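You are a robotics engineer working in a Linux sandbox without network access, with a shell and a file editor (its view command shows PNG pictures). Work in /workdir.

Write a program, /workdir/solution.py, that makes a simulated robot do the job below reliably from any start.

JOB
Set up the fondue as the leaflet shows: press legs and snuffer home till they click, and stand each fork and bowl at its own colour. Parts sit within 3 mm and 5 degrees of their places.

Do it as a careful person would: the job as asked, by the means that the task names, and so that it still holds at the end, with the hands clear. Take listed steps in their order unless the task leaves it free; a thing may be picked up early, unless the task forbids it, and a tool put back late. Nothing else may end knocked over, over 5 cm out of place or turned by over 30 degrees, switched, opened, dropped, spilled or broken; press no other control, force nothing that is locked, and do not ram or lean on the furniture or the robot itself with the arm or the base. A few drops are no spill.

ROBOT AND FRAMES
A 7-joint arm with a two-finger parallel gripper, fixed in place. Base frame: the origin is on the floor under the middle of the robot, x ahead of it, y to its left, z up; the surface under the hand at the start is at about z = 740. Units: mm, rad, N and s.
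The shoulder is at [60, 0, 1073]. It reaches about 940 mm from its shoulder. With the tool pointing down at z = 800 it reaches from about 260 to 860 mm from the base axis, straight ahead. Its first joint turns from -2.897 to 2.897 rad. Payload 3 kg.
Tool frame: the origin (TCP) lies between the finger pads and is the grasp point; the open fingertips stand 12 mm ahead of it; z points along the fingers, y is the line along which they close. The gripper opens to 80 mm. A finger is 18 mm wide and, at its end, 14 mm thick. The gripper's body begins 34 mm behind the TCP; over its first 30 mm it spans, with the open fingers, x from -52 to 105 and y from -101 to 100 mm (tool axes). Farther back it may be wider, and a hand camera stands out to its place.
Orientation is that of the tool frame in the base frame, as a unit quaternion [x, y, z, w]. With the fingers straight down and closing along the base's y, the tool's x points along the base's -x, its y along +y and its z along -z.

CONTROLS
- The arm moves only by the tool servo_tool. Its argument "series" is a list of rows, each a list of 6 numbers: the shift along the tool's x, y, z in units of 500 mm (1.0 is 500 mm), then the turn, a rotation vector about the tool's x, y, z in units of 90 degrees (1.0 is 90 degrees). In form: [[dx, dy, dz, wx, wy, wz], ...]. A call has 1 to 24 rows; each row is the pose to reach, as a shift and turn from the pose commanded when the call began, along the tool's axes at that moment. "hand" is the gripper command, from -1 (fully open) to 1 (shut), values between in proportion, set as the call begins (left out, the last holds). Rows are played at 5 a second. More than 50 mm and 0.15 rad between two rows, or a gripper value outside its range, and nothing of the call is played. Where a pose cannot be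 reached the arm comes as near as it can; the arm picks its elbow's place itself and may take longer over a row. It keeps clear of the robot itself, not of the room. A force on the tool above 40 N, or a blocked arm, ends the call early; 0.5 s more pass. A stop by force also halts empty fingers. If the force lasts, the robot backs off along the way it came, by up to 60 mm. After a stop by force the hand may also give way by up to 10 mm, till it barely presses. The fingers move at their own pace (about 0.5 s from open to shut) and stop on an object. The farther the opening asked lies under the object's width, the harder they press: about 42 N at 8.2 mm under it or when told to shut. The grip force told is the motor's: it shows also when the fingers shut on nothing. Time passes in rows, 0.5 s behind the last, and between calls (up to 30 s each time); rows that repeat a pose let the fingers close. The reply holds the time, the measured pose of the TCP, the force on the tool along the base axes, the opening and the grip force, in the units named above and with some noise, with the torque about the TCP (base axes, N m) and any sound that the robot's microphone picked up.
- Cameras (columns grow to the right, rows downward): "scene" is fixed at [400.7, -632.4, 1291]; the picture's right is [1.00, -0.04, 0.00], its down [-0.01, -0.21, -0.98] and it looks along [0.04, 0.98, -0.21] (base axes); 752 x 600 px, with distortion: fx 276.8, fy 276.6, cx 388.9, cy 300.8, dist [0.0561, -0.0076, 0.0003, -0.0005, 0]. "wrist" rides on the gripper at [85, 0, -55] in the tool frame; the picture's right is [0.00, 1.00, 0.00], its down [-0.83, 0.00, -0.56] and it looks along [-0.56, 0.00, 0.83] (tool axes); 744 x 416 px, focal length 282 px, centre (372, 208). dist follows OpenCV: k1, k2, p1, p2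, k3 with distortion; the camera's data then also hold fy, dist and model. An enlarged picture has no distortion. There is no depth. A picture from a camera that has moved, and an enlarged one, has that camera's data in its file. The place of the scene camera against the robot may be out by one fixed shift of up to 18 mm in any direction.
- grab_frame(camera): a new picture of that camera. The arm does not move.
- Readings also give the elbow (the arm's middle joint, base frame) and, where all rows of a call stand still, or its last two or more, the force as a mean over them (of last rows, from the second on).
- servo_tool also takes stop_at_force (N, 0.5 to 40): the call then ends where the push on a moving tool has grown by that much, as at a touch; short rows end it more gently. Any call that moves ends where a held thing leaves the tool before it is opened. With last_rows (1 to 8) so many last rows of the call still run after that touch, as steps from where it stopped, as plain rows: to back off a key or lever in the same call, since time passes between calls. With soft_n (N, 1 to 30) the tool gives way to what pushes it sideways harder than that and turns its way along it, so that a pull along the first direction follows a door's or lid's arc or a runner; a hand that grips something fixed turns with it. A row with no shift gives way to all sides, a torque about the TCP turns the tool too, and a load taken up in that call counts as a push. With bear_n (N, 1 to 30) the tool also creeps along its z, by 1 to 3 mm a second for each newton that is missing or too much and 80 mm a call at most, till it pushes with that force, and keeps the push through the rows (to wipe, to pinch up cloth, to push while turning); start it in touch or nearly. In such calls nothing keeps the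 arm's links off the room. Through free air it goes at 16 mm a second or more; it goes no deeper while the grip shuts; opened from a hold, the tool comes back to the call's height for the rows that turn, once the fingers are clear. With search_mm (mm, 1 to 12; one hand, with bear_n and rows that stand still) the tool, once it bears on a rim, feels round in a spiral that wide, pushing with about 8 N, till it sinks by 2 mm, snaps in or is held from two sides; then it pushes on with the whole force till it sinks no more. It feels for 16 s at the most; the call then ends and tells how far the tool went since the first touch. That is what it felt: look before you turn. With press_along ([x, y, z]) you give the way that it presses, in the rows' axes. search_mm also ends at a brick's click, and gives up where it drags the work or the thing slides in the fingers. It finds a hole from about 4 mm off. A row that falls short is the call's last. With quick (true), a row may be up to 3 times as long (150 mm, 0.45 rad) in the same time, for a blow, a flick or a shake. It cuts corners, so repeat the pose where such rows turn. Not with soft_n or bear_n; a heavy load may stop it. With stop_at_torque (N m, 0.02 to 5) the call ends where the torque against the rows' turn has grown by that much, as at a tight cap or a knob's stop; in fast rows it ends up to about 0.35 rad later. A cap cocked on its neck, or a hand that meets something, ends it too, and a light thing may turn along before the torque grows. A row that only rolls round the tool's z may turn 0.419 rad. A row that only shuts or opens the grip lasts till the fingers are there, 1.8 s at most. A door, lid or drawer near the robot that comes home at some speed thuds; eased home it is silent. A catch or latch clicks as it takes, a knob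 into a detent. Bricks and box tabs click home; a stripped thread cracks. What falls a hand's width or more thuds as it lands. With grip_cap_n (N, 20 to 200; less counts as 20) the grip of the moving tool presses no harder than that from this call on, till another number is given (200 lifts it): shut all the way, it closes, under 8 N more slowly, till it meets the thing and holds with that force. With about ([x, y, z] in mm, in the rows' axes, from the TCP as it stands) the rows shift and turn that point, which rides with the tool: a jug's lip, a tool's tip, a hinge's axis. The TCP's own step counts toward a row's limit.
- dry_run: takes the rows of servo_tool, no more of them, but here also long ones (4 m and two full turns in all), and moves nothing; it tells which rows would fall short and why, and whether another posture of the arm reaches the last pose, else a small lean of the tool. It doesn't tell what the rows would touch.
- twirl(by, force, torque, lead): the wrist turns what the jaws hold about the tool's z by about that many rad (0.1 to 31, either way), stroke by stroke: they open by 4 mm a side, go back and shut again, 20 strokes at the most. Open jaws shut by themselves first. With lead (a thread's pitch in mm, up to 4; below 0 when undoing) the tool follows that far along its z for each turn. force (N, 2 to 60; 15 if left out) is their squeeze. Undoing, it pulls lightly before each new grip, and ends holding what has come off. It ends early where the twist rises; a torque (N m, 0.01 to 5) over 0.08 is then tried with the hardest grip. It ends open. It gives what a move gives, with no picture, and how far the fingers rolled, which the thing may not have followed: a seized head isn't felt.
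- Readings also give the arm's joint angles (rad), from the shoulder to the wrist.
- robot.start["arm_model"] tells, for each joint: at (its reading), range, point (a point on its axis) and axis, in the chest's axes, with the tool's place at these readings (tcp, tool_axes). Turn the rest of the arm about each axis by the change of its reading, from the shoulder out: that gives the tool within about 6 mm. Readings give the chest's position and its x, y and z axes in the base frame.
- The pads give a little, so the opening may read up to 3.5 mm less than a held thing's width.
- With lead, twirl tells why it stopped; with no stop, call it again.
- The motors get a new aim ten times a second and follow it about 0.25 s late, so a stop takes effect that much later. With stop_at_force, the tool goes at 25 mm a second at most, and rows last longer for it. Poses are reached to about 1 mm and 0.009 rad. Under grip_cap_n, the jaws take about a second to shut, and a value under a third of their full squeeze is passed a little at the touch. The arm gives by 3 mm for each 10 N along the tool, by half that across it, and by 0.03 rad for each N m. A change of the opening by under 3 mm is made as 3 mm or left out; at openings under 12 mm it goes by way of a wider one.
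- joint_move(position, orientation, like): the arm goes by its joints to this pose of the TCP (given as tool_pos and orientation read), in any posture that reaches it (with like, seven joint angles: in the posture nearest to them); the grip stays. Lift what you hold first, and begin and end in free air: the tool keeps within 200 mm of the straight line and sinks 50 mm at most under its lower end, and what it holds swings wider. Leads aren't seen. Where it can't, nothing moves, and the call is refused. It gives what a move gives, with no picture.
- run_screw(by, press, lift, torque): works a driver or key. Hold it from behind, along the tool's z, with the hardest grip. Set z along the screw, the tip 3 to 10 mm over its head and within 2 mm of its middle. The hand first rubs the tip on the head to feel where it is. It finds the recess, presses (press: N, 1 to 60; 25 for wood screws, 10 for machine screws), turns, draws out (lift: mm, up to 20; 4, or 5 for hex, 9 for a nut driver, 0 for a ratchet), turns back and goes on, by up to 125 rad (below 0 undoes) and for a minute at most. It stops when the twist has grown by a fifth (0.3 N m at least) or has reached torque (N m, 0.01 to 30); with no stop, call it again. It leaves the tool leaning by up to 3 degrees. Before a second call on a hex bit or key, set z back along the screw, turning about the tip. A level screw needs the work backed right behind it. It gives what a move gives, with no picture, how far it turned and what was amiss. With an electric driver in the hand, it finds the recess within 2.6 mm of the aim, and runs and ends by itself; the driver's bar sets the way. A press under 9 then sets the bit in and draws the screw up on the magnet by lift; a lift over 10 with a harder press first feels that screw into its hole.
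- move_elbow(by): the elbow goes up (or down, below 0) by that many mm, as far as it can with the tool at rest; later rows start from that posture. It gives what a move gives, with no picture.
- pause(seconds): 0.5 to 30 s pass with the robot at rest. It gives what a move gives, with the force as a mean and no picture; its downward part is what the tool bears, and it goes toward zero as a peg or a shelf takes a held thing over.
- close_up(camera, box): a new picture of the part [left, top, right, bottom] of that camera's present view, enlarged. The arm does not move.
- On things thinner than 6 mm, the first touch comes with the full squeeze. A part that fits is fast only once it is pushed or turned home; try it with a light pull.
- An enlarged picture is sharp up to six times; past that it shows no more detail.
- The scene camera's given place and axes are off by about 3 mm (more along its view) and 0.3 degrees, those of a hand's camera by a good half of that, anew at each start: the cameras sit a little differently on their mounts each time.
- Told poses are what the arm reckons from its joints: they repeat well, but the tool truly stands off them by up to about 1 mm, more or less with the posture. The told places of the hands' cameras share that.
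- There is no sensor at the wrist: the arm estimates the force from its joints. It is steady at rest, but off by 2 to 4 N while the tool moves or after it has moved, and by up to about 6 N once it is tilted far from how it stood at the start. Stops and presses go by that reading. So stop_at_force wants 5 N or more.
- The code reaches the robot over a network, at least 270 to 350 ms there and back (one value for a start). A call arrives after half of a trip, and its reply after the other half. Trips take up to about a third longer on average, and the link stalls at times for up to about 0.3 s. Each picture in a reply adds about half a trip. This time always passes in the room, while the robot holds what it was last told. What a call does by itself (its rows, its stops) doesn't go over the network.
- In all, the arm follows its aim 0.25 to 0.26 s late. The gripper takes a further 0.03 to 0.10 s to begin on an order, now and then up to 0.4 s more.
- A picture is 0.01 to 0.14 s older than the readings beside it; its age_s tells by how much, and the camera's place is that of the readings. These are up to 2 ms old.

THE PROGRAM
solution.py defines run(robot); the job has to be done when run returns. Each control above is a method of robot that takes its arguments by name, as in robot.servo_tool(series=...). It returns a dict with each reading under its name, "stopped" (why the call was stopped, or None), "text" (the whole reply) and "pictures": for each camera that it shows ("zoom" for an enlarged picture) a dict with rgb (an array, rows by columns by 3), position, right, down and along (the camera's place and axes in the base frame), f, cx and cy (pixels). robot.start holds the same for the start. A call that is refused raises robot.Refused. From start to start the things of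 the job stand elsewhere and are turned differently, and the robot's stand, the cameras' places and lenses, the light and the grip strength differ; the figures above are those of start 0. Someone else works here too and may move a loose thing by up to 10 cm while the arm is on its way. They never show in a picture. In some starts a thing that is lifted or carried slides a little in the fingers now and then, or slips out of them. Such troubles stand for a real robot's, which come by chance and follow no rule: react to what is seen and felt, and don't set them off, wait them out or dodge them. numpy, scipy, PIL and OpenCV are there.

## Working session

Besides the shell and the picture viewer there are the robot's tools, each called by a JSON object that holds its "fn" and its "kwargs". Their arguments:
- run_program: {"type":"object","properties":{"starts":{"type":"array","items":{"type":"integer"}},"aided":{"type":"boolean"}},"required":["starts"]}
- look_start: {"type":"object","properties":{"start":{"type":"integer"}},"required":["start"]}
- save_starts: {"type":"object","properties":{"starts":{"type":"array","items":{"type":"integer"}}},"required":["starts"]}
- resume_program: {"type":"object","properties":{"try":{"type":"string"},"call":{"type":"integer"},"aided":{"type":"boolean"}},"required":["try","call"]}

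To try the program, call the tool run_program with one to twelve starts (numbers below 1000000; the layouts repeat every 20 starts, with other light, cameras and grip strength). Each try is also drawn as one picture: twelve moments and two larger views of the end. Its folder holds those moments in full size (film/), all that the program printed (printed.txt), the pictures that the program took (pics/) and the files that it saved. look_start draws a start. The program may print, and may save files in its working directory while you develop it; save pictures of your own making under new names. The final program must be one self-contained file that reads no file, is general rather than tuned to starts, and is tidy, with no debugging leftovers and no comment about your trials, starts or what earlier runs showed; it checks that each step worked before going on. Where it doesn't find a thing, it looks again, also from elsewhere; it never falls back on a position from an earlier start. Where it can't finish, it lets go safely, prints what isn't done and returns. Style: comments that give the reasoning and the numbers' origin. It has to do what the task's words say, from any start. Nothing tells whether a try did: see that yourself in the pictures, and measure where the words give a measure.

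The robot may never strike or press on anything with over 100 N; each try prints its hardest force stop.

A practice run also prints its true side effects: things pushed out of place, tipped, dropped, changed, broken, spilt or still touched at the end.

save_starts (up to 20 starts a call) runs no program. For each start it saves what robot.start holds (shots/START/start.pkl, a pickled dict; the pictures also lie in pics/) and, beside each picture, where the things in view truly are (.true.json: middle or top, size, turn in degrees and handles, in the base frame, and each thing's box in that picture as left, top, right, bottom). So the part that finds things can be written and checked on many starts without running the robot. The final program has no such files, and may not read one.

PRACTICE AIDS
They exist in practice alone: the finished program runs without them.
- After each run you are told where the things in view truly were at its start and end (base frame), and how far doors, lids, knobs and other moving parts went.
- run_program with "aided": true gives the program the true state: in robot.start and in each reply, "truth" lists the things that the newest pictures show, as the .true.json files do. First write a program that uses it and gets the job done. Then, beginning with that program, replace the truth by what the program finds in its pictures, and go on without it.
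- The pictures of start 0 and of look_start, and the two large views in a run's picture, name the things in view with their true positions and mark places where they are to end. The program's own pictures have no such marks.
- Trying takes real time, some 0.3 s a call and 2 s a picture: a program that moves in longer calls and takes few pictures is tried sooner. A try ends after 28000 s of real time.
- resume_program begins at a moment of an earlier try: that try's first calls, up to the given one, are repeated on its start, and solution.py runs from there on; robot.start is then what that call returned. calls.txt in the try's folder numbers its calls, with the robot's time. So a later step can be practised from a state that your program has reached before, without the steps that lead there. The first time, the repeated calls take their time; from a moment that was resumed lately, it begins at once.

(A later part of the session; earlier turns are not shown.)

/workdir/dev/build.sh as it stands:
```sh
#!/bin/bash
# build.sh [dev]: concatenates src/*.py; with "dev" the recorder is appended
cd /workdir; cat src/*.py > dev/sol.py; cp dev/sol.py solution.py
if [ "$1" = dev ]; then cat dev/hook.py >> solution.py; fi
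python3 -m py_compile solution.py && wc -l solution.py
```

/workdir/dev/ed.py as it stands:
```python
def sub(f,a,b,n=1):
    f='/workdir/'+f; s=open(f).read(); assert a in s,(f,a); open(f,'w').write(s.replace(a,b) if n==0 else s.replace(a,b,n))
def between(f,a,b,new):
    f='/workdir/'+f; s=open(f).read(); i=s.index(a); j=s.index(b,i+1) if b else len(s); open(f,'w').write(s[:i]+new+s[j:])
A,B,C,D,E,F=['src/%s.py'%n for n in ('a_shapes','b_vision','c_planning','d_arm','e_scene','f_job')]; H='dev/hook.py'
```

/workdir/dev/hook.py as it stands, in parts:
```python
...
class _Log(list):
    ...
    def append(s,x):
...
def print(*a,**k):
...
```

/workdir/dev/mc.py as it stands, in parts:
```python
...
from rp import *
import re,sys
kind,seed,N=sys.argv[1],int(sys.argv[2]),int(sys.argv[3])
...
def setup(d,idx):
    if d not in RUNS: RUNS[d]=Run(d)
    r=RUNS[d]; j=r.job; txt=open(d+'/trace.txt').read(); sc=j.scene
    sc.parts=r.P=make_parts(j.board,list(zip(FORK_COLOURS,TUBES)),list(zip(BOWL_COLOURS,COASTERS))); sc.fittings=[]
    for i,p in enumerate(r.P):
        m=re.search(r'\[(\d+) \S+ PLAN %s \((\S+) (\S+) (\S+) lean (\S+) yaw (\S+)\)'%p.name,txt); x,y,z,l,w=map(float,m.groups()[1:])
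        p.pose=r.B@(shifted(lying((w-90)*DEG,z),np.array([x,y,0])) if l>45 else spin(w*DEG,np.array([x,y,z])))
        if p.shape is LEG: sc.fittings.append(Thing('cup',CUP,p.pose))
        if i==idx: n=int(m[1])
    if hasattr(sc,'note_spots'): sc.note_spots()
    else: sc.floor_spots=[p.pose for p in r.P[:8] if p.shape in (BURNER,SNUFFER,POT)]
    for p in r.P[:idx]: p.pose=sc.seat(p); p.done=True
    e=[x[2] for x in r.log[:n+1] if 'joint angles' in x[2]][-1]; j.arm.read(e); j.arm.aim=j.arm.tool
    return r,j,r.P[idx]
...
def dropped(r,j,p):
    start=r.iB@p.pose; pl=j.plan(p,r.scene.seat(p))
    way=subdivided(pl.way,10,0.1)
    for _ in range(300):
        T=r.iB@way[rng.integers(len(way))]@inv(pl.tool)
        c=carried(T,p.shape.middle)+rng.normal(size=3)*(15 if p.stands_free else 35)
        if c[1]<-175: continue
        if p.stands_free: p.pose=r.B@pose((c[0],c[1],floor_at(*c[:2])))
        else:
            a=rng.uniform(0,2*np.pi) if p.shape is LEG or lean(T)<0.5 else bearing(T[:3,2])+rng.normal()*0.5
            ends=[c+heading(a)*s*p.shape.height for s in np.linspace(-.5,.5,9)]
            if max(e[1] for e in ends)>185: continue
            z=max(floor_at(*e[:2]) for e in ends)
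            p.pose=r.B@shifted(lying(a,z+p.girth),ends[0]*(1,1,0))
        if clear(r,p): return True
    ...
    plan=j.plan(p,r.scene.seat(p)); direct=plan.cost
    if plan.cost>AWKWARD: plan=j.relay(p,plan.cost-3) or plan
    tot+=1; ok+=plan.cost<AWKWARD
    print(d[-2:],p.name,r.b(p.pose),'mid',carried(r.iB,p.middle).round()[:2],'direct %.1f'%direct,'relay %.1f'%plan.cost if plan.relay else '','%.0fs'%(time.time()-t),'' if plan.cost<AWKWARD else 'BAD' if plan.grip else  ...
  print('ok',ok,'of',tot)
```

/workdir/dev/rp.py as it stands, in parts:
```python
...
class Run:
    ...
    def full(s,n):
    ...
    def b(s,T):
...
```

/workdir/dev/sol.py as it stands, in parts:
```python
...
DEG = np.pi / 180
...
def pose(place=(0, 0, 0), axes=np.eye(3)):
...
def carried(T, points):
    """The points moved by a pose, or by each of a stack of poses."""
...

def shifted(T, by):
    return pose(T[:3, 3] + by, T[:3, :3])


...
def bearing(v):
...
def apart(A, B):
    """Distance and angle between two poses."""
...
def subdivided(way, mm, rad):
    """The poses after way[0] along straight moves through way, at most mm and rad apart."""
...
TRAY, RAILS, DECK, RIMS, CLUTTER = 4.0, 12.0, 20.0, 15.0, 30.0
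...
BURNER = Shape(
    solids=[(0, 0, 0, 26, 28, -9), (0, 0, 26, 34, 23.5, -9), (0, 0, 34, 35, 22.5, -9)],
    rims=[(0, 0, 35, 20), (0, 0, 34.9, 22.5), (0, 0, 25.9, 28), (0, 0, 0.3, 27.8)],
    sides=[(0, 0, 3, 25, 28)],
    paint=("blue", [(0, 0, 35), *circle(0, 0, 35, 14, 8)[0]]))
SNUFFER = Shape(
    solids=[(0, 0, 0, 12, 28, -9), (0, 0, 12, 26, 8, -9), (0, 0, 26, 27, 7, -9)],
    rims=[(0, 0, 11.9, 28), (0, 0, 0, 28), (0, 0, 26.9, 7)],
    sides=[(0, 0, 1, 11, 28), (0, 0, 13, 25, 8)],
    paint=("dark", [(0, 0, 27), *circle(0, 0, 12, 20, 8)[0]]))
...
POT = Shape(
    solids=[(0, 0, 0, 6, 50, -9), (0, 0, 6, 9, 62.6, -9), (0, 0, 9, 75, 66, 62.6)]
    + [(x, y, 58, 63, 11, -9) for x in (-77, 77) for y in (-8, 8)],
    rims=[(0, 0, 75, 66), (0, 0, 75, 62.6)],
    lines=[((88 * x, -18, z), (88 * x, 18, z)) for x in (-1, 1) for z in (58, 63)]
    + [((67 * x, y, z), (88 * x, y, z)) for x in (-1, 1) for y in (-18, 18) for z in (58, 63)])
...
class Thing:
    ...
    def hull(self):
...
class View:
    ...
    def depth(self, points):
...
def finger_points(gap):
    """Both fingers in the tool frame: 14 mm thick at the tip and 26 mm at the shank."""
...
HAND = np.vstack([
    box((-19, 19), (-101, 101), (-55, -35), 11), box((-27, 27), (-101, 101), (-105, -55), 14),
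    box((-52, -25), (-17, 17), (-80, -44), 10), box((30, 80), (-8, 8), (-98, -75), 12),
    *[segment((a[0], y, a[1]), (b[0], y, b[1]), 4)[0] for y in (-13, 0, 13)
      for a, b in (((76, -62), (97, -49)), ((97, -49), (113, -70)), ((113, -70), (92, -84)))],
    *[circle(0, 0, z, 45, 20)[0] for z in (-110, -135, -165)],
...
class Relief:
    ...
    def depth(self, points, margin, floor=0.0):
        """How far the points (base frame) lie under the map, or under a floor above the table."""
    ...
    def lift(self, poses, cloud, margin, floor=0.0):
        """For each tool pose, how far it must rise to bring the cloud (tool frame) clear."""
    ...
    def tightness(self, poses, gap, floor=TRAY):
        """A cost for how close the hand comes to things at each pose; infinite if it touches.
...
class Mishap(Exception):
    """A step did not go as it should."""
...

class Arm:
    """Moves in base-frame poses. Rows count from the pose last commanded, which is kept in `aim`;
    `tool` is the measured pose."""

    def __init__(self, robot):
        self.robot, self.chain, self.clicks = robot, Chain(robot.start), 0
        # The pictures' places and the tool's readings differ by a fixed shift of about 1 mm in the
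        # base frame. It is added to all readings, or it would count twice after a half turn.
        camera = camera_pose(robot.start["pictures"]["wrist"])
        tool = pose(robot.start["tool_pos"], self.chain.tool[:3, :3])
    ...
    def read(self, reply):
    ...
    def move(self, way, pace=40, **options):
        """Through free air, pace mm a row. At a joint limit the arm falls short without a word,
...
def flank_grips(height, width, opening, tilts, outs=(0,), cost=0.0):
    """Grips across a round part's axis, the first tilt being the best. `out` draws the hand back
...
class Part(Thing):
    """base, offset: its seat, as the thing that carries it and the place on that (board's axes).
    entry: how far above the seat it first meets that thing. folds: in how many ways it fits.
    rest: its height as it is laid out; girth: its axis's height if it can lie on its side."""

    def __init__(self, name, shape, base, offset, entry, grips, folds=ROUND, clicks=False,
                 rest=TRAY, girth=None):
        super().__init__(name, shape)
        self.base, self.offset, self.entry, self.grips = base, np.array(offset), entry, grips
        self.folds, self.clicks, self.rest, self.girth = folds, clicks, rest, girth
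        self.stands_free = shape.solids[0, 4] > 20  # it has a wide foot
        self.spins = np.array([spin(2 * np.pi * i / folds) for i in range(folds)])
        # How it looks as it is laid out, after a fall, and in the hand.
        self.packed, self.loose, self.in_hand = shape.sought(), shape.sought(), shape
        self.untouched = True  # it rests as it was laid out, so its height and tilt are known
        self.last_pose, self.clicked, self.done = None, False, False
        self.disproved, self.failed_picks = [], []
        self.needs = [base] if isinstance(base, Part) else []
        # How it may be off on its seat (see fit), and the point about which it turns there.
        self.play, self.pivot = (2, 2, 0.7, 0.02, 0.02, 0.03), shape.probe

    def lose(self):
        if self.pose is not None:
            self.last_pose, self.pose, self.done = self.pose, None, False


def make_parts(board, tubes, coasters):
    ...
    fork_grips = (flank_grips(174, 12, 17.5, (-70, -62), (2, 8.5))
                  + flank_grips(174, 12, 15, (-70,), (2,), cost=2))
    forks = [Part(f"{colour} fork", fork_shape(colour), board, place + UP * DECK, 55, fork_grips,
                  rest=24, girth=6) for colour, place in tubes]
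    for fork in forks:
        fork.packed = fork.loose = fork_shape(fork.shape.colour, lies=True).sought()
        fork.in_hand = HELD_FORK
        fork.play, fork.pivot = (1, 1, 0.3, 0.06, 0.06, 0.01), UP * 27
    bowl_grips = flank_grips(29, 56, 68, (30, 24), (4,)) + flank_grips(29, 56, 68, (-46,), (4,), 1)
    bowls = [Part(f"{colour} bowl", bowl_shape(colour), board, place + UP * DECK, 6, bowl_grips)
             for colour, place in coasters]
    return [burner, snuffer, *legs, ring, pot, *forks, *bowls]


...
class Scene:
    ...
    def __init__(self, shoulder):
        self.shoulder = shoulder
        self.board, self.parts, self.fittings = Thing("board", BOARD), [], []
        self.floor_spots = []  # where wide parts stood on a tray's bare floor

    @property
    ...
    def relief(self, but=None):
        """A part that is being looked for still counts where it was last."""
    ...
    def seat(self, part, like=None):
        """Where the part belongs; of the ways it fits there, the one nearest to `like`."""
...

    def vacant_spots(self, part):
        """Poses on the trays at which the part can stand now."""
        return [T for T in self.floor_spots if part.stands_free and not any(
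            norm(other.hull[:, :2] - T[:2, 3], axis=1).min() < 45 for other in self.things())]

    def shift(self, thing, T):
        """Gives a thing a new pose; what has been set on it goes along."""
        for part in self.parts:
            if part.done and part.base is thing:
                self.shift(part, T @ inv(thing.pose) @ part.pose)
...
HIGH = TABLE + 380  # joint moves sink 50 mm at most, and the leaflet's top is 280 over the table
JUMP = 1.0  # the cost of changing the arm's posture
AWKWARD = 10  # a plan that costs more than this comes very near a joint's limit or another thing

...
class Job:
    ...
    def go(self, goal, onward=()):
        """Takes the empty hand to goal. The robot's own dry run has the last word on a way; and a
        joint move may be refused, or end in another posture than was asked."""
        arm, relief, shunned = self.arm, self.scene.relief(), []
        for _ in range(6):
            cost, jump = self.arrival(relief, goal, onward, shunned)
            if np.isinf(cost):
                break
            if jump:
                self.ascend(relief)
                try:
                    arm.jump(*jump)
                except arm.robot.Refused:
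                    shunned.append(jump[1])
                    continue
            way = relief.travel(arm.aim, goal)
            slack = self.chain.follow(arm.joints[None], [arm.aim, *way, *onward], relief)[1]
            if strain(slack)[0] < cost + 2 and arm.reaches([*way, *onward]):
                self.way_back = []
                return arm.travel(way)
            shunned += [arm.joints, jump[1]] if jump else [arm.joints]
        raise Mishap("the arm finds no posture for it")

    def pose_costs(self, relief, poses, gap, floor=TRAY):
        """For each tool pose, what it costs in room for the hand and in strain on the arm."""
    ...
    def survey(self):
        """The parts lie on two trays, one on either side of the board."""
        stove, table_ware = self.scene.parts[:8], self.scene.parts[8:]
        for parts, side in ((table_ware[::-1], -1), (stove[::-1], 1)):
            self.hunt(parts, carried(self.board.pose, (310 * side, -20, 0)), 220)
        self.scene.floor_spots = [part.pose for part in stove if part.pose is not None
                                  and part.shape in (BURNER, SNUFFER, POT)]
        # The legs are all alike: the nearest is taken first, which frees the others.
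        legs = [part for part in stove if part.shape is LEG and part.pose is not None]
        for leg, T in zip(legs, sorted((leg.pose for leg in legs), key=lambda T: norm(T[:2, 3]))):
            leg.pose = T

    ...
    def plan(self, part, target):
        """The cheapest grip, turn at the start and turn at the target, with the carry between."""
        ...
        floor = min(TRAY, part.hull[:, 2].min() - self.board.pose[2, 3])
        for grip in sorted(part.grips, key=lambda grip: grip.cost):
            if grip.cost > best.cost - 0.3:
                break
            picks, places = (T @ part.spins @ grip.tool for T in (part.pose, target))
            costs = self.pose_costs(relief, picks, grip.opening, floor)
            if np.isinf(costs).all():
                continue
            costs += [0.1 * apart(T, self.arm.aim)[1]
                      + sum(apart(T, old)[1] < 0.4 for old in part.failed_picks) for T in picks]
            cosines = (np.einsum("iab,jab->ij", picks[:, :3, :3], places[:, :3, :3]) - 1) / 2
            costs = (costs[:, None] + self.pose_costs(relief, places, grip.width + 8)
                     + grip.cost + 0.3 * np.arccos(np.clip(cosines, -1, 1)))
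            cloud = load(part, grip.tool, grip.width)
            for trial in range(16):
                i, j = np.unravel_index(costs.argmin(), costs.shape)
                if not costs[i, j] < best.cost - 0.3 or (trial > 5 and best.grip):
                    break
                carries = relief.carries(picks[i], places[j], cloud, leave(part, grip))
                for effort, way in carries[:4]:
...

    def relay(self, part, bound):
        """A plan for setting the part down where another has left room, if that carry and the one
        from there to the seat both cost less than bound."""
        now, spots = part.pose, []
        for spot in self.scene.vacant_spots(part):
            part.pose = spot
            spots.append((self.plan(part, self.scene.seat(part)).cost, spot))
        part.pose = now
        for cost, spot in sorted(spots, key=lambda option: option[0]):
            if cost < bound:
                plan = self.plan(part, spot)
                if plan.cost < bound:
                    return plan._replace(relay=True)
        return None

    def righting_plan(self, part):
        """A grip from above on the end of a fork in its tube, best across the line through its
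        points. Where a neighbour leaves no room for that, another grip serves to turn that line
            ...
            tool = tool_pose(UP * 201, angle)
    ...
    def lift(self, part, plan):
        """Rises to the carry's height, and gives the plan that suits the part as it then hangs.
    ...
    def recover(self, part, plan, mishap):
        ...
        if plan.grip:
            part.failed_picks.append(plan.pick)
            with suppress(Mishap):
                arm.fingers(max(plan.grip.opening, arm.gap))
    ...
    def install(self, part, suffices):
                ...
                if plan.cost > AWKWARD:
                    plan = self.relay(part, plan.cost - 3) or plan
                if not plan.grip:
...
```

```bash
cd /workdir/dev; cp -r ../src /tmp/src_v033; python3 - <<'E'
s=open('mc.py').read()
s=s.replace("    way=subdivided(pl.way,10,0.1)","    if not pl.grip: return False\n    way=subdivided(pl.way,10,0.1)")
s=s.replace("    tot+=1; ok+=plan.cost<AWKWARD","""    tot+=1; ok+=plan.cost<AWKWARD
    if plan.cost>=AWKWARD and os.environ.get('WHY'):
        rel=j.scene.relief(p); floor=min(TRAY,p.hull[:,2].min()-j.board.pose[2,3])
        for g in p.grips:
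            picks=p.pose@p.spins@g.tool; ti=rel.tightness(picks,g.opening,floor); lev=~((abs(picks[:,2,1])>0.3)|(picks[:,2,2]>-0.15))
            pc=j.pose_costs(rel,picks,g.opening,floor); i=np.where(lev)[0]
            fl=rel.lift(picks[i],finger_points(g.opening),0.6,floor).min() if len(i) else 99; hl=rel.lift(picks[i],HAND,4,RIMS).min() if len(i) else 99
            print('     grip %.1f tight %.1f cost %.1f finger %.1f hand %.1f'%(g.cost,ti[lev].min() if lev.any() else 99,pc.min(),fl,hl))""")
s=s.replace("import re,sys","import re,sys,os")
open('mc.py','w').write(s)
E
WHY=1 OMP_NUM_THREADS=1 timeout 550 python3 mc.py fork 1 24
```

```text
     grip 0.2 tight inf cost inf finger 29.3 hand -9.1
     grip 1.1 tight inf cost inf finger 22.1 hand -15.5
     grip 0.7 tight inf cost inf finger 29.8 hand 4.5
     grip 1.5 tight inf cost inf finger 22.6 hand -2.0
     grip 2.2 tight inf cost inf finger 28.7 hand -9.1
81 blue fork (-406.3 114.5 10.0 lean 90.0 yaw -13.5) mid [-431.   12.] direct inf  0s NONE
     grip 0.2 tight inf cost inf finger 4.6 hand 100.9
     grip 1.1 tight inf cost inf finger -3.1 hand 94.7
     grip 0.7 tight inf cost inf finger 5.1 hand 105.2
     grip 1.5 tight inf cost inf finger -2.6 hand 98.9
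     grip 2.2 tight inf cost inf finger 4.8 hand 100.9
77 yellow fork (-154.1 170.5 26.0 lean 90.0 yaw 6.2) mid [-143.   66.] direct inf  0s NONE
81 white fork (-7.1 92.3 26.0 lean 90.0 yaw -61.1) mid [-99.  42.] direct 4.7  3s 
     grip 0.2 tight inf cost inf finger 37.8 hand 0.9
     grip 1.1 tight inf cost inf finger 30.6 hand -5.5
     grip 0.7 tight inf cost inf finger 38.3 hand 6.2
     grip 1.5 tight inf cost inf finger 31.1 hand -0.3
     grip 2.2 tight inf cost inf finger 38.1 hand 0.9
83 white fork (-249.8 60.7 10.0 lean 90.0 yaw -0.6) mid [-251.  -44.] direct inf  0s NONE
     grip 0.2 tight inf cost inf finger 5.9 hand -2.0
     grip 1.1 tight inf cost inf finger -0.6 hand -8.5
     grip 0.7 tight inf cost inf finger 6.4 hand 5.6
     grip 1.5 tight inf cost inf finger -0.1 hand -0.9
     grip 2.2 tight inf cost inf finger 5.9 hand -2.0
84 blue fork (-448.2 82.2 10.0 lean 90.0 yaw 35.6) mid [-387.   -3.] direct inf  0s NONE
     grip 0.2 tight inf cost inf finger 3.2 hand 98.2
     grip 1.1 tight inf cost inf finger -3.1 hand 91.9
     grip 0.7 tight inf cost inf finger 5.1 hand 102.4
     grip 1.5 tight inf cost inf finger -2.6 hand 93.4
     grip 2.2 tight inf cost inf finger 4.8 hand 98.2
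79 white fork (-149.5 147.7 26.0 lean 90.0 yaw 5.7) mid [-139.   43.] direct inf  0s NONE
     grip 0.2 tight inf cost inf finger 19.7 hand -3.9
     grip 1.1 tight inf cost inf finger 5.1 hand -10.3
     grip 0.7 tight inf cost inf finger 22.8 hand 8.0
     grip 1.5 tight inf cost inf finger 5.6 hand -0.3
     grip 2.2 tight inf cost inf finger 8.6 hand -3.9
81 blue fork (-280.5 107.6 10.0 lean 90.0 yaw 7.2) mid [-267.    3.] direct inf  0s NONE
77 red fork (-357.9 70.2 10.0 lean 90.0 yaw -17.0) mid [-389.  -30.] direct 3.5  0s 
85 green fork (-407.5 154.1 10.0 lean 90.0 yaw 9.3) mid [-391.   50.] direct 9.6  1s 
     grip 0.2 tight inf cost inf finger 15.7 hand -25.1
     grip 1.1 tight inf cost inf finger 8.3 hand -31.5
     grip 0.7 tight inf cost inf finger 14.9 hand -11.5
     grip 1.5 tight inf cost inf finger 8.6 hand -18.0
     grip 2.2 tight inf cost inf finger 14.9 hand -25.1
79 red fork (-120.1 -48.3 26.0 lean 90.0 yaw -128.7) mid [-202.   17.] direct inf  0s NONE
     grip 0.2 tight inf cost inf finger 4.6 hand 95.4
     grip 1.1 tight inf cost inf finger -3.1 hand 89.2
     grip 0.7 tight inf cost inf finger 5.1 hand 95.4
     grip 1.5 tight inf cost inf finger -2.6 hand 89.1
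     grip 2.2 tight inf cost inf finger 5.5 hand 95.4
87 white fork (-146.0 135.4 26.0 lean 90.0 yaw 5.6) mid [-136.   31.] direct inf  0s NONE
     grip 0.2 tight inf cost inf finger 5.9 hand -3.1
     grip 1.1 tight inf cost inf finger -0.6 hand -9.5
     grip 0.7 tight inf cost inf finger 6.4 hand 5.9
     grip 1.5 tight inf cost inf finger -0.1 hand -0.6
     grip 2.2 tight inf cost inf finger 5.9 hand -3.1
76 blue fork (-307.5 78.8 10.0 lean 90.0 yaw 8.4) mid [-292.  -25.] direct inf  0s NONE
82 red fork (-353.6 148.3 10.0 lean 90.0 yaw -10.2) mid [-372.   45.] direct 3.5  1s 
     grip 0.2 tight inf cost inf finger 39.7 hand 138.4
     grip 1.1 tight inf cost inf finger 30.3 hand 126.8
     grip 0.7 tight inf cost inf finger 40.1 hand 146.2
     grip 1.5 tight inf cost inf finger 29.2 hand 136.4
     grip 2.2 tight inf cost inf finger 36.9 hand 138.4
84 yellow fork (89.6 137.1 6.0 lean 90.0 yaw -98.3) mid [-14. 152.] direct inf  0s NONE
     grip 0.2 tight inf cost inf finger 11.4 hand 98.2
     grip 1.1 tight inf cost inf finger 1.9 hand 91.9
     grip 0.7 tight inf cost inf finger 8.8 hand 102.4
     grip 1.5 tight inf cost inf finger 2.3 hand 96.2
     grip 2.2 tight inf cost inf finger 8.6 hand 98.2
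85 white fork (-93.2 168.6 26.0 lean 90.0 yaw -8.6) mid [-109.   65.] direct inf  0s NONE
     grip 0.2 tight inf cost inf finger 3.2 hand 13.9
     grip 1.1 tight inf cost inf finger -3.1 hand 7.6
     grip 0.7 tight inf cost inf finger 3.7 hand 17.4
     grip 1.5 tight inf cost inf finger -2.6 hand 11.1
     grip 2.2 tight inf cost inf finger 3.5 hand 13.9
83 white fork (-129.4 103.6 26.0 lean 90.0 yaw 1.0) mid [-128.   -1.] direct inf  0s NONE
     grip 0.2 tight inf cost inf finger 5.9 hand -10.9
     grip 1.1 tight 0.6 cost 0.6 finger -0.6 hand -17.4
     grip 0.7 tight inf cost inf finger 6.4 hand 4.5
     grip 1.5 tight inf cost inf finger -0.1 hand -2.0
     grip 2.2 tight inf cost inf finger 5.9 hand -10.9
76 red fork (-324.6 38.4 10.0 lean 90.0 yaw -46.2) mid [-400.  -34.] direct inf  1s NONE
     grip 0.2 tight inf cost inf finger 164.0 hand 163.8
     grip 1.1 tight inf cost inf finger 157.7 hand 157.9
     grip 0.7 tight inf cost inf finger 163.6 hand 172.6
     grip 1.5 tight inf cost inf finger 157.3 hand 164.5
     grip 2.2 tight inf cost inf finger 162.5 hand 163.8
79 red fork (-119.2 -21.2 26.0 lean 90.0 yaw 123.2) mid [-31.  36.] direct inf  0s NONE
84 green fork (-345.3 73.2 10.0 lean 90.0 yaw 24.9) mid [-301.  -22.] direct 8.1  0s 
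     grip 0.2 tight inf cost inf finger 5.9 hand 1.5
     grip 1.1 tight inf cost inf finger -0.6 hand -5.0
     grip 0.7 tight inf cost inf finger 6.4 hand 5.9
     grip 1.5 tight inf cost inf finger -0.1 hand -0.6
     grip 2.2 tight inf cost inf finger 5.9 hand 1.5
76 blue fork (-365.9 86.0 10.0 lean 90.0 yaw 7.4) mid [-352.  -18.] direct inf  0s NONE
     grip 0.2 tight inf cost inf finger 156.4 hand 114.7
     grip 1.1 tight inf cost inf finger 149.2 hand 108.4
     grip 0.7 tight inf cost inf finger 156.9 hand 119.0
     grip 1.5 tight inf cost inf finger 149.7 hand 112.7
     grip 2.2 tight inf cost inf finger 155.8 hand 114.7
87 white fork (134.2 162.1 26.0 lean 90.0 yaw -62.7) mid [ 41. 114.] direct inf  0s NONE
     grip 0.2 tight inf cost inf finger 5.9 hand 1.1
     grip 1.1 tight inf cost inf finger -0.6 hand -5.4
     grip 0.7 tight inf cost inf finger 6.4 hand 4.5
     grip 1.5 tight inf cost inf finger -0.1 hand -2.0
     grip 2.2 tight inf cost inf finger 5.9 hand 1.1
87 green fork (-366.4 103.0 10.0 lean 90.0 yaw 19.7) mid [-331.    4.] direct inf  0s NONE
     grip 0.2 tight inf cost inf finger 5.9 hand 1.5
     grip 1.1 tight inf cost inf finger -0.6 hand -5.0
     grip 0.7 tight inf cost inf finger 6.4 hand 5.9
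     grip 1.5 tight inf cost inf finger -0.1 hand -0.6
     grip 2.2 tight inf cost inf finger 5.9 hand 1.5
76 yellow fork (-320.2 74.1 10.0 lean 90.0 yaw -4.0) mid [-328.  -31.] direct inf  0s NONE
ok 5 of 23
```

```bash
cd /workdir; grep -h "left the tool" runs/0[23]*/trace.txt | wc -l; for d in runs/0[23]*; do n=$(grep -c "left the tool" $d/trace.txt 2>/dev/null); [ "$n" != 0 ] && [ -n "$n" ] && grep -A1 "left the tool" $d/trace.txt | grep MISHAP | sed "s|^|$d |" | cut -c1-110; done | awk '{print $1,$6}' | sort | uniq -c | awk '{print $3}' | sort | uniq -c
```

```text
88
      7 bring
     13 lift
```

```bash
cd /workdir; python3 - <<'E'
import glob,re
for d in sorted(glob.glob('runs/*/trace.txt')):
    L=open(d).read().split('\n'); last=None; took=None
    for i,l in enumerate(L):
        m=re.search(r'PLANR? (\w+ ?\w*) \(',l)
        if m: last=m[1]
        if 'MISHAP' in l and 'left the tool' in l:
            st=[x for x in L[max(0,i-3):i] if 'STOP' in x]
            print(d.split('/')[1],last,l.split()[4],st[-1][-60:] if st else '')
E
```

```text
028_start20 ring bring eft the tool; the commanded pose is now t [] z 812.1 gap 0.0
028_start24 green bowl bring eft the tool; the commanded pose is now t [] z 849.2 gap 0.0
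028_start30 leg 2 bring eft the tool; the commanded pose is now t [] z 862.3 gap 0.0
028_start36 pot bring eft the tool; the commanded pose is now t [] z 869.5 gap 0.0
028_start36 green fork bring eft the tool; the commanded pose is now t [] z 833.5 gap 0.0
030_start24 leg 1 lift eft the tool; the commanded pose is now t [] z 864.4 gap 0.0
030_start30 pot lift eft the tool; the commanded pose is now t [] z 873.5 gap 0.0
030_start30 yellow bowl bring eft the tool; the commanded pose is now t [] z 821.7 gap 0.0
030_start41 red bowl lift eft the tool; the commanded pose is now t [] z 820.5 gap 0.0
031_start60 snuffer lift eft the tool; the commanded pose is now t [] z 836.4 gap 0.0
031_start60 purple fork lift eft the tool; the commanded pose is now t [] z 821.9 gap 0.0
031_start60 yellow fork bring eft the tool; the commanded pose is now  [] z 1001.5 gap 0.0
031_start60 green bowl lift eft the tool; the commanded pose is now t [] z 841.5 gap 0.7
031_start60 yellow bowl lift eft the tool; the commanded pose is now t [] z 819.7 gap 0.0
031_start63 ring lift eft the tool; the commanded pose is now t [] z 814.4 gap 0.0
031_start69 red bowl lift ft the tool; the commanded pose is now t [] z 818.8 gap 45.0
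031_start71 purple fork lift eft the tool; the commanded pose is now t [] z 840.2 gap 0.0
031_start73 leg 1 lift eft the tool; the commanded pose is now t [] z 868.6 gap 0.0
031_start73 leg 2 lift eft the tool; the commanded pose is now t [] z 868.5 gap 0.0
031_start73 green bowl lift eft the tool; the commanded pose is now t [] z 820.9 gap 0.0
033_start77 yellow bowl bring left the tool; the commanded pose is now  [] z 820.9 gap 0.0
033_start78 snuffer lift eft the tool; the commanded pose is now t [] z 837.9 gap 0.0
033_start78 yellow fork lift eft the tool; the commanded pose is now t [] z 847.2 gap 0.0
033_start78 green fork lift  the commanded pose is now t ['heard: thud'] z 888.8 gap 0.0
033_start82 yellow fork lift eft the tool; the commanded pose is now t [] z 828.3 gap 0.0
033_start84 leg 4 lift eft the tool; the commanded pose is now t [] z 868.3 gap 0.0
033_start84 green bowl lift eft the tool; the commanded pose is now t [] z 832.7 gap 0.0
033_start86 white fork lift eft the tool; the commanded pose is now t [] z 819.1 gap 0.0
033_start87 red bowl lift ft the tool; the commanded pose is now t [] z 822.5 gap 10.1
```

```bash
cd /workdir; grep -h "\] PLAN " runs/03[13]*/trace.txt | python3 -c "
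import sys,re,collections
import numpy as np
C=collections.defaultdict(list)
for l in sys.stdin:
    m=re.search(r'PLAN (?:\w+ )?(fork|bowl|leg|burner|snuffer|ring|pot).* cost (\S+) grip (\S+)',l) or re.search(r'PLAN (leg).* cost (\S+) grip (\S+)',l)
    if m: C[m[1]].append(float(m[2]))
for k,v in C.items(): print(k,len(v),np.percentile(v,[0,50,90,100]).round(1),sorted(v)[-8:])
"; grep -n "yellow fork" runs/031_start60/trace.txt | cut -c1-170 | sed -n 1,200p | grep -v "see \|held" | head -30; ls runs/033_start80/ | head -30 | tr '\n' ' '
```

```text
burner 26 [1.2 1.2 1.3 2.2] [1.2, 1.2, 1.2, 1.2, 1.25, 1.35, 1.35, 2.19]
snuffer 26 [0.9 1.2 1.3 2. ] [1.15, 1.16, 1.16, 1.16, 1.16, 1.38, 1.39, 2.0]
leg 100 [1.2 1.6 1.9 2.8] [2.05, 2.21, 2.29, 2.3, 2.31, 2.46, 2.77, 2.83]
ring 25 [0.7 0.8 1.2 2.6] [0.86, 0.89, 0.94, 0.96, 0.98, 1.41, 1.54, 2.57]
pot 24 [0.8 0.9 1.9 2.5] [0.95, 1.02, 1.05, 1.87, 1.87, 1.87, 1.88, 2.49]
fork 151 [ 2.3  7.7  9.3 10.8] [9.74, 9.8, 9.8, 9.89, 9.91, 10.23, 10.51, 10.77]
bowl 132 [ 1.8  5.4 12.8 20. ] [17.93, 18.93, 18.96, 18.96, 18.96, 18.96, 19.93, 20.05]
6:[13 32s] BOARD [381.1 314.3 740.3] -46.07 mount [ 1.4   0.99 -2.84] [-0.0025  0.0014 -0.0003] ['white fork', 'purple fork', 'yellow fork', 'green fork', 'blue fork', 'r
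14:[17 89s]    cand yellow fork v16 8.2s (-329.3 84.8 23.7 lean 89.8 yaw 1) 0.80 | (-329.4 84.9 24.3 lean 90.0 yaw 1) 0.75 | (-441.2 24.2 24.2 lean 90.0 yaw -4) 0.32
199:[299 958s] PLAN yellow fork (-329.3 83.3 23.8 lean 89.8 yaw 1) 0.9s cost 7.45 grip 0.25 pick (-326.2 -90.6 26.5 lean 160.2 yaw -89) end (20.5 116.1 261.0 lean 110.0 y
214:[329 1031s]    cand yellow fork v329 0.8s (-98.2 371.4 24.2 lean 90.1 yaw 9) 0.11
216:[336 1047s]    cand yellow fork v336 1.1s (160.8 332.2 24.4 lean 90.0 yaw -8) 0.16 | (124.0 332.0 25.2 lean 90.1 yaw 6) 0.15 | (63.1 337.6 23.7 lean 90.0 yaw 8) 0.10
217:[341 1057s]    cand yellow fork v341 0.2s 
218:[343 1064s]    cand yellow fork v343 3.7s (-7.6 134.7 16.4 lean 89.3 yaw 88) 0.88 | (277.5 193.1 19.6 lean 93.2 yaw -91) 0.32 | (321.5 175.7 24.2 lean 93.8 yaw -75) 0
220:[348 1079s] PLAN yellow fork (-7.8 133.2 26.2 lean 92.1 yaw 89) NONE 0.2s
221:yellow fork: no grip takes it to its seat
502:[670 1797s]    cand yellow fork v670 0.4s 
504:[677 1811s]    cand yellow fork v677 1.7s (243.0 370.8 24.4 lean 90.1 yaw 6) 0.24 | (242.7 373.0 22.9 lean 89.9 yaw -10) 0.24 | (234.6 377.6 24.7 lean 90.1 yaw 9) 0.1
505:[678 1815s]    cand yellow fork v678 1.9s (277.9 378.1 24.2 lean 90.2 yaw 2) 0.29 | (246.7 377.4 25.2 lean 90.2 yaw 5) 0.20 | (245.8 371.1 24.8 lean 90.2 yaw 6) 0.17
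506:[679 1818s]    cand yellow fork v679 0.8s (241.6 372.5 25.8 lean 90.2 yaw -11) 0.25 | (181.6 372.8 24.6 lean 90.3 yaw 12) 0.20 | (205.8 376.6 25.2 lean 90.1 yaw 2) 0.
507:[684 1827s]    cand yellow fork v684 0.2s 
508:[689 1840s]    cand yellow fork v689 5.4s (409.3 182.7 34.5 lean 87.9 yaw -89) 0.21
509:[694 1857s]    cand yellow fork v694 5.5s (-8.1 135.2 16.6 lean 88.5 yaw 88) 0.79 | (-7.8 130.0 30.6 lean 93.4 yaw 90) 0.79 | (-7.8 130.6 28.7 lean 92.8 yaw 90) 0.77
511:[699 1871s] PLAN yellow fork (-8.0 132.9 22.5 lean 91.0 yaw 89) NONE 0.4s
512:yellow fork: no grip takes it to its seat
1029:[1250 2919s]    cand yellow fork v1250 1.4s (242.9 371.3 24.0 lean 90.1 yaw 7) 0.28 | (242.0 371.2 24.5 lean 90.2 yaw 7) 0.28 | (242.0 371.2 25.1 lean 90.2 yaw 7) 0.
1030:[1251 2922s]    cand yellow fork v1251 1.2s (241.6 378.1 23.7 lean 89.9 yaw 6) 0.22 | (248.5 379.4 24.7 lean 90.3 yaw 4) 0.18 | (244.9 370.4 24.1 lean 90.1 yaw 6) 0.
1031:[1256 2930s]    cand yellow fork v1256 0.2s 
1032:[1261 2939s]    cand yellow fork v1261 0.7s (223.2 293.4 23.7 lean 89.9 yaw -8) 0.12 | (223.2 302.3 23.7 lean 90.0 yaw -9) 0.11
1033:[1263 2946s]    cand yellow fork v1263 4.6s (-8.2 132.9 26.8 lean 92.4 yaw 89) 0.78 | (-7.4 132.1 20.4 lean 89.0 yaw 89) 0.76 | (-4.7 132.2 21.8 lean 87.6 yaw 89) 0.
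1035:[1267 2953s] PLAN yellow fork (-7.8 132.6 26.3 lean 92.0 yaw 89) NONE 0.2s
1036:yellow fork: no grip takes it to its seat
1303:[1550 3490s]    cand yellow fork v1550 0.2s 
1304:[1555 3500s]    cand yellow fork v1555 0.8s (223.9 293.2 23.3 lean 89.9 yaw -9) 0.12 | (224.2 302.6 24.3 lean 90.0 yaw -9) 0.10
1306:[1562 3522s]    cand yellow fork v1562 1.4s (244.1 377.8 23.3 lean 89.9 yaw 6) 0.17 | (236.5 329.4 24.7 lean 90.1 yaw -12) 0.15
1307:[1564 3530s]    cand yellow fork v1564 4.5s (-8.8 132.2 22.8 lean 89.9 yaw 89) 0.79 | (330.8 129.7 36.7 lean 95.0 yaw -90) 0.46 | (415.6 166.1 21.1 lean 89.5 yaw -95
1309:[1569 3543s] PLAN yellow fork (-8.4 132.7 25.0 lean 91.6 yaw 89) NONE 0.2s
calls.txt extra.pkl film film.png log.pkl ov001.jpg ov004.jpg ov007.jpg ov010.jpg ov013.jpg ov016.jpg ov017.jpg ov018.jpg ov021.jpg ov022.jpg ov023.jpg ov024.jpg ov025.jpg ov029.jpg ov033.jpg ov036.jpg ov039.jpg ov046.jpg ov050.jpg ov055.jpg ov058.jpg ov061.jpg ov070.jpg ov074.jpg ov079.jpg 
```

```bash
cd /workdir; grep -n "fork" runs/033_start80/trace.txt | grep "see " | grep -v "lean [0-9]\.\|lean [0-9] " | tail -14 | cut -c1-150; dev/x <<'E'
from rp import *
import re
r=Run('/workdir/runs/033_start80')
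t=open(r.dir+'/trace.txt').read()
ns=[int(x) for x in re.findall(r'see (?:red|blue) fork v(\d+) \(-\d\d\d',t)]
print(ns)
ims=[r.full(n)['pictures'] for n in ns[:4]]
ims=[(p.get('zoom') or p['wrist'])['rgb'][::-1,::-1,::-1] for p in ims]
cv2.imwrite('/tmp/rack.png',np.vstack([np.hstack(ims[:2]),np.hstack(ims[2:4])]))
E
```

```text
149:[211 871s]    see white fork v211 (-267.4 85.3 23.8 lean 89.9 yaw 1) score 0.80 moved [-2.1  0.1 -0.1]
150:[215 885s]    see white fork v215 (-267.6 85.9 24.0 lean 90.2 yaw 1) score 0.78 moved [0.3 0.5 0.2]
163:[235 1012s]    see purple fork v235 (-299.6 84.6 23.3 lean 89.8 yaw 1) score 0.71 moved [-2.   1.1  0.4]
164:[239 1029s]    see purple fork v239 (-299.6 84.6 24.2 lean 90.1 yaw 1) score 0.61 moved [-0.   0.   0.9]
179:[259 1144s]    see yellow fork v259 (-328.5 84.3 23.8 lean 90.1 yaw 1) score 0.83 moved [-1.9  0.2 -0.1]
180:[263 1156s]    see yellow fork v263 (-328.5 84.4 24.3 lean 90.3 yaw 1) score 0.72 moved [0.1 0.1 0.5]
195:[282 1271s]    see green fork v282 (-359.2 84.1 22.7 lean 89.9 yaw 1) score 0.74 moved [-0.9 -0.4 -0.8]
196:[286 1283s]    see green fork v286 (-359.2 84.3 22.9 lean 90.0 yaw 1) score 0.62 moved [0.1 0.1 0.2]
210:[309 1422s]    see blue fork v309 (-390.7 84.4 23.1 lean 90.0 yaw 1) score 0.74 moved [-0.8  0.6  0.8]
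211:[313 1432s]    see blue fork v313 (-390.9 84.2 23.8 lean 90.2 yaw 1) score 0.61 moved [-0.2 -0.   0.8]
226:[337 1544s]    see red fork v337 (-421.6 83.4 23.2 lean 90.0 yaw 1) score 0.78 moved [-0.7 -0.  -0.4]
227:[341 1554s]    see red fork v341 (-421.7 83.4 23.6 lean 90.1 yaw 1) score 0.66 moved [-0.1  0.1  0.4]
[309, 313, 337, 341]
```

View /tmp/rack.png

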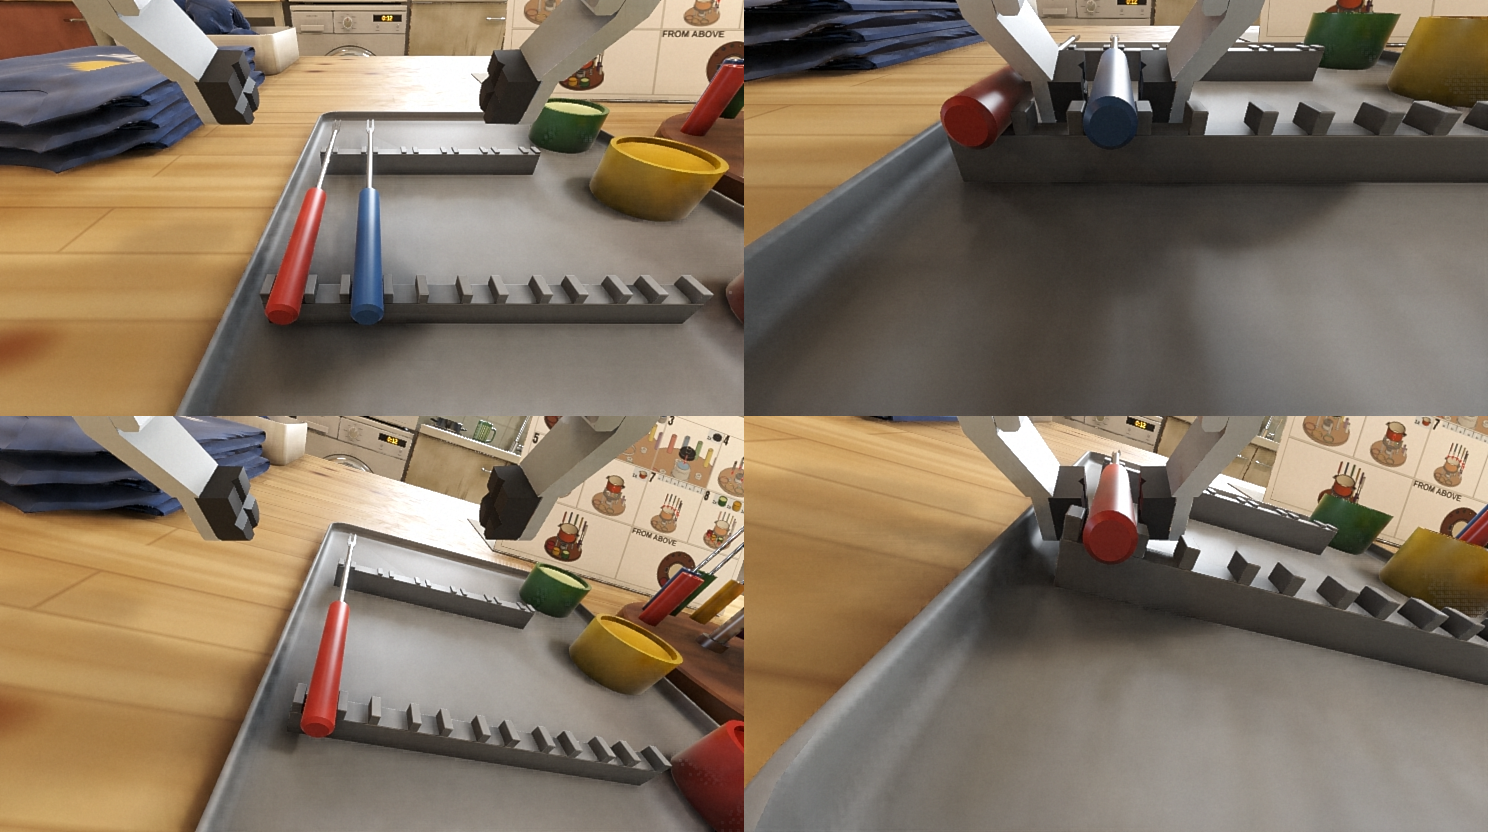

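```bash
cd /workdir; diff -r src /tmp/src_v033 && echo same; dev/x <<'E'
from ed import *
# spare grips, spots
sub(E,'''    rest: its height as it is laid out; girth: its axis's height if it can lie on its side."""''',
'''    rest: its height as it is laid out; girth: its axis's height if it can lie on its side."""''')
between(E,'    bowl_grips = ','    bowls = [','''    # Beside the stove there is room only for the steep tilts; the others serve on the trays.
    bowl_grips = (flank_grips(29, 56, 68, (30, 24), (4,)) + flank_grips(29, 56, 68, (-46,), (4,), 1)
                  + flank_grips(29, 56, 68, (0, 15, -15, -30), cost=1.5))
''')
sub(E,'''        self.stands_free = shape.solids[0, 4] > 20  # it has a wide foot
''','''        self.foot = shape.solids[0, 4]
        self.stands_free = self.foot > 20
''')
sub(E,'''        self.last_pose, self.clicked, self.done = None, False, False
        self.disproved, self.failed_picks = [], []
''','''        self.first_pose, self.last_pose, self.clicked, self.done = None, None, False, False
        self.disproved, self.failed_picks = [], []  # the latter with the cost of trying them again
''')
sub(E,'''        self.floor_spots = []  # where wide parts stood on a tray's bare floor
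''','')
between(E,'    def vacant_spots','    def shift','''    def vacant_spots(self, part):
        """Where the part can stand now, because one that is at least as wide has left room."""
        relief = self.relief(part)
        spots = [other.first_pose for other in self.parts if other.first_pose is not None
                 and other.rest == part.rest and other.foot >= part.foot]
        return [T for T in spots
                if part.stands_free and relief.depth(carried(T, part.shape.hull), 8).max() < 0]

''')
between(F,'        self.scene.floor_spots =','        # The legs are all alike','''        for part in self.scene.parts:
            part.first_pose = part.pose
''')
sub(F,'''            costs += [0.1 * apart(T, self.arm.aim)[1]
                      + sum(apart(T, old)[1] < 0.4 for old in part.failed_picks) for T in picks]
''','''            costs += [0.1 * apart(T, self.arm.aim)[1]
                      + sum(price for old, price in part.failed_picks
                            if np.less(apart(T, old), (30, 0.4)).all()) for T in picks]
''')
between(F,'    def relay','    def righting_plan','''    def relay(self, part, direct):
        """The first of two carries by way of a vacant spot on a tray, if together they cost less
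        than the direct one. Otherwise the direct one."""
        now, spots = part.pose, []
        for spot in self.scene.vacant_spots(part):
            part.pose = spot
            spots.append((RELAY + self.plan(part, self.scene.seat(part)).cost, spot))
        part.pose, best = now, direct
        for onward, spot in sorted(spots, key=lambda option: option[0]):
            if onward < best.cost:
                plan = self.plan(part, spot)
                if plan.cost + onward < best.cost:
                    best = plan._replace(cost=plan.cost + onward, relay=True)
        return best

''')
sub(F,'''JUMP = 1.0  # the cost of changing the arm's posture
''','''JUMP, RELAY = 1.0, 2.0  # the costs of changing the arm's posture, and of a second carry
''')
sub(F,"plan = self.relay(part, plan.cost - 3) or plan","plan = self.relay(part, plan)")
sub(F,'''            part.failed_picks.append(plan.pick)
''','''            # A slip comes by chance, but what was out of reach once will be so again.
            part.failed_picks.append((plan.pick, 6 if isinstance(mishap, OutOfReach) else 1))
''')
sub(F,'raise Mishap("the arm finds no posture for it")','raise OutOfReach("the arm finds no posture for it")')
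sub(D,'''class Arm:
''','''class OutOfReach(Mishap):
    """No posture of the arm lasts through a move."""


class Arm:
''')
sub('dev/mc.py',"""    if hasattr(sc,'note_spots'): sc.note_spots()
    else: sc.floor_spots=[p.pose for p in r.P[:8] if p.shape in (BURNER,SNUFFER,POT)]
""","""    for p in r.P: p.first_pose=p.pose
""")
sub('dev/mc.py',"plan=j.relay(p,plan.cost-3) or plan","plan=j.relay(p,plan)")
sub('dev/mc.py',"plan.cost<AWKWARD","plan.cost<AWKWARD+4*bool(plan.relay)",0)
E
dev/build.sh dev; cd dev; cat > t77.py <<'E'
from mc import *
E
sed -i 's/^kind,seed,N=.*/kind,seed,N=(sys.argv[1],int(sys.argv[2]),int(sys.argv[3])) if len(sys.argv)>3 else (None,0,0)/' mc.py
grep "PLAN yellow bowl" ../runs/033_start77/trace.txt | head -8 | cut -c1-200
./x <<'E'
from mc import *
r,j,p=setup('/workdir/runs/033_start77',15)
print(p.name,r.b(p.pose),r.B[:3,3],bearing(r.B[:3,0])/DEG)
for xy in [(-122,-117),(-135,-105),(-100,-137),(-160,-60),(-60,-160)]:
    p.pose=r.B@pose((*xy,0)); p.untouched=False; t=time.time()
    d=j.plan(p,r.scene.seat(p)); pl=j.relay(p,d)
    print(xy,p.pose[:3,3],'direct %.1f'%d.cost,'relay %.1f'%pl.cost,pl.relay,pl.grip and (pl.grip.cost,r.b(pl.pick),r.b(pl.place)),'%.0fs'%(time.time()-t))
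E
```

```text
same
2151 solution.py
[1462 4779s] PLAN yellow bowl (-208.5 -22.0 3.6 lean 0.1 yaw 1) 5.4s cost 5.62 grip 1.50 pick (-212.5 -21.6 32.6 lean 134.0 yaw -7) end (-2.0 -109.5 81.0 lean 134.0 yaw 60) n 17
[1484 4846s] PLAN yellow bowl (-122.4 -117.3 -0.3 lean 0.0 yaw -3) 1.3s cost 20.05 grip 0.80 pick (-123.1 -121.3 28.7 lean 156.0 yaw -100) end (-0.5 -110.0 81.0 lean 156.0 yaw -98) n 2
[1484 4849s] PLAN yellow bowl (394.3 -132.8 3.3 lean 0.1 yaw 2) 2.8s cost 4.55 grip 0.50 pick (395.5 -136.7 32.3 lean 149.9 yaw -73) end (-1.5 -109.7 123.5 lean 150.0 yaw -113) n 2
[1484 4851s] PLAN yellow bowl (393.4 -42.7 3.4 lean 0.1 yaw 2) 2.3s cost 4.47 grip 0.50 pick (392.1 -46.4 32.4 lean 150.1 yaw -110) end (-1.5 -109.7 95.4 lean 150.0 yaw -112) n 17
[1484 4854s] PLAN yellow bowl (257.6 68.6 4.1 lean 0.1 yaw 0) 2.8s cost 4.74 grip 0.50 pick (258.2 64.7 33.1 lean 150.0 yaw -82) end (-1.5 -109.7 95.4 lean 150.0 yaw -112) n 17
[1484 4860s] PLAN yellow bowl (-122.4 -117.3 -0.3 lean 0.0 yaw -3) 6.3s cost 12.53 grip 0.50 pick (-125.4 -120.1 28.7 lean 150.0 yaw -138) end (390.4 -45.3 214.3 lean 150.1 yaw -140) n 2
[1490 4890s] PLAN yellow bowl (-122.4 -117.3 -0.3 lean 0.0 yaw -3) 1.3s cost 18.96 grip 0.80 pick (-123.1 -121.3 28.7 lean 156.0 yaw -100) end (-0.5 -110.0 81.0 lean 156.0 yaw -98) n 2
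[1490 4893s] PLAN yellow bowl (394.3 -132.8 3.3 lean 0.1 yaw 2) 2.5s cost 4.40 grip 0.50 pick (392.9 -136.6 32.3 lean 150.0 yaw -110) end (-1.5 -109.7 95.4 lean 150.0 yaw -112) n 17
yellow bowl (-208.5 -22.0 3.6 lean 0.0 yaw 1.0) [433.8 358.1 739.6] -45.29
(-122, -117) [264.82 362.49 739.6 ] direct 15.3 relay 11.3 True (1.5, '(-122.0 -117.0 29.0 lean 180.0 yaw -127.5)', '(-208.5 -22.0 32.6 lean 180.0 yaw -126.5)') 68s
(-135, -105) [264.2  380.17 739.6 ] direct 11.2 relay 11.2 True (1.5, '(-135.0 -105.0 29.0 lean 180.0 yaw -127.5)', '(-208.5 -22.0 32.6 lean 180.0 yaw -126.5)') 60s
(-100, -137) [266.09 332.79 739.6 ] direct 6.6 relay 6.6 None (1.5, '(-103.5 -139.0 29.0 lean 134.0 yaw 30.0)', '(-2.0 -109.5 49.0 lean 134.0 yaw 60.0)') 40s
(-160, -60) [278.6 429.6 739.6] direct 15.6 relay 11.0 True (1.5, '(-160.0 -60.0 29.0 lean 180.0 yaw -150.0)', '(-208.5 -22.0 32.6 lean 180.0 yaw -149.0)') 55s
(-60, -160) [277.88 288.18 739.6 ] direct 5.9 relay 5.9 None (0.5, '(-61.5 -163.7 29.0 lean 150.0 yaw -112.5)', '(-1.5 -109.7 49.0 lean 150.0 yaw -112.5)') 18s
```

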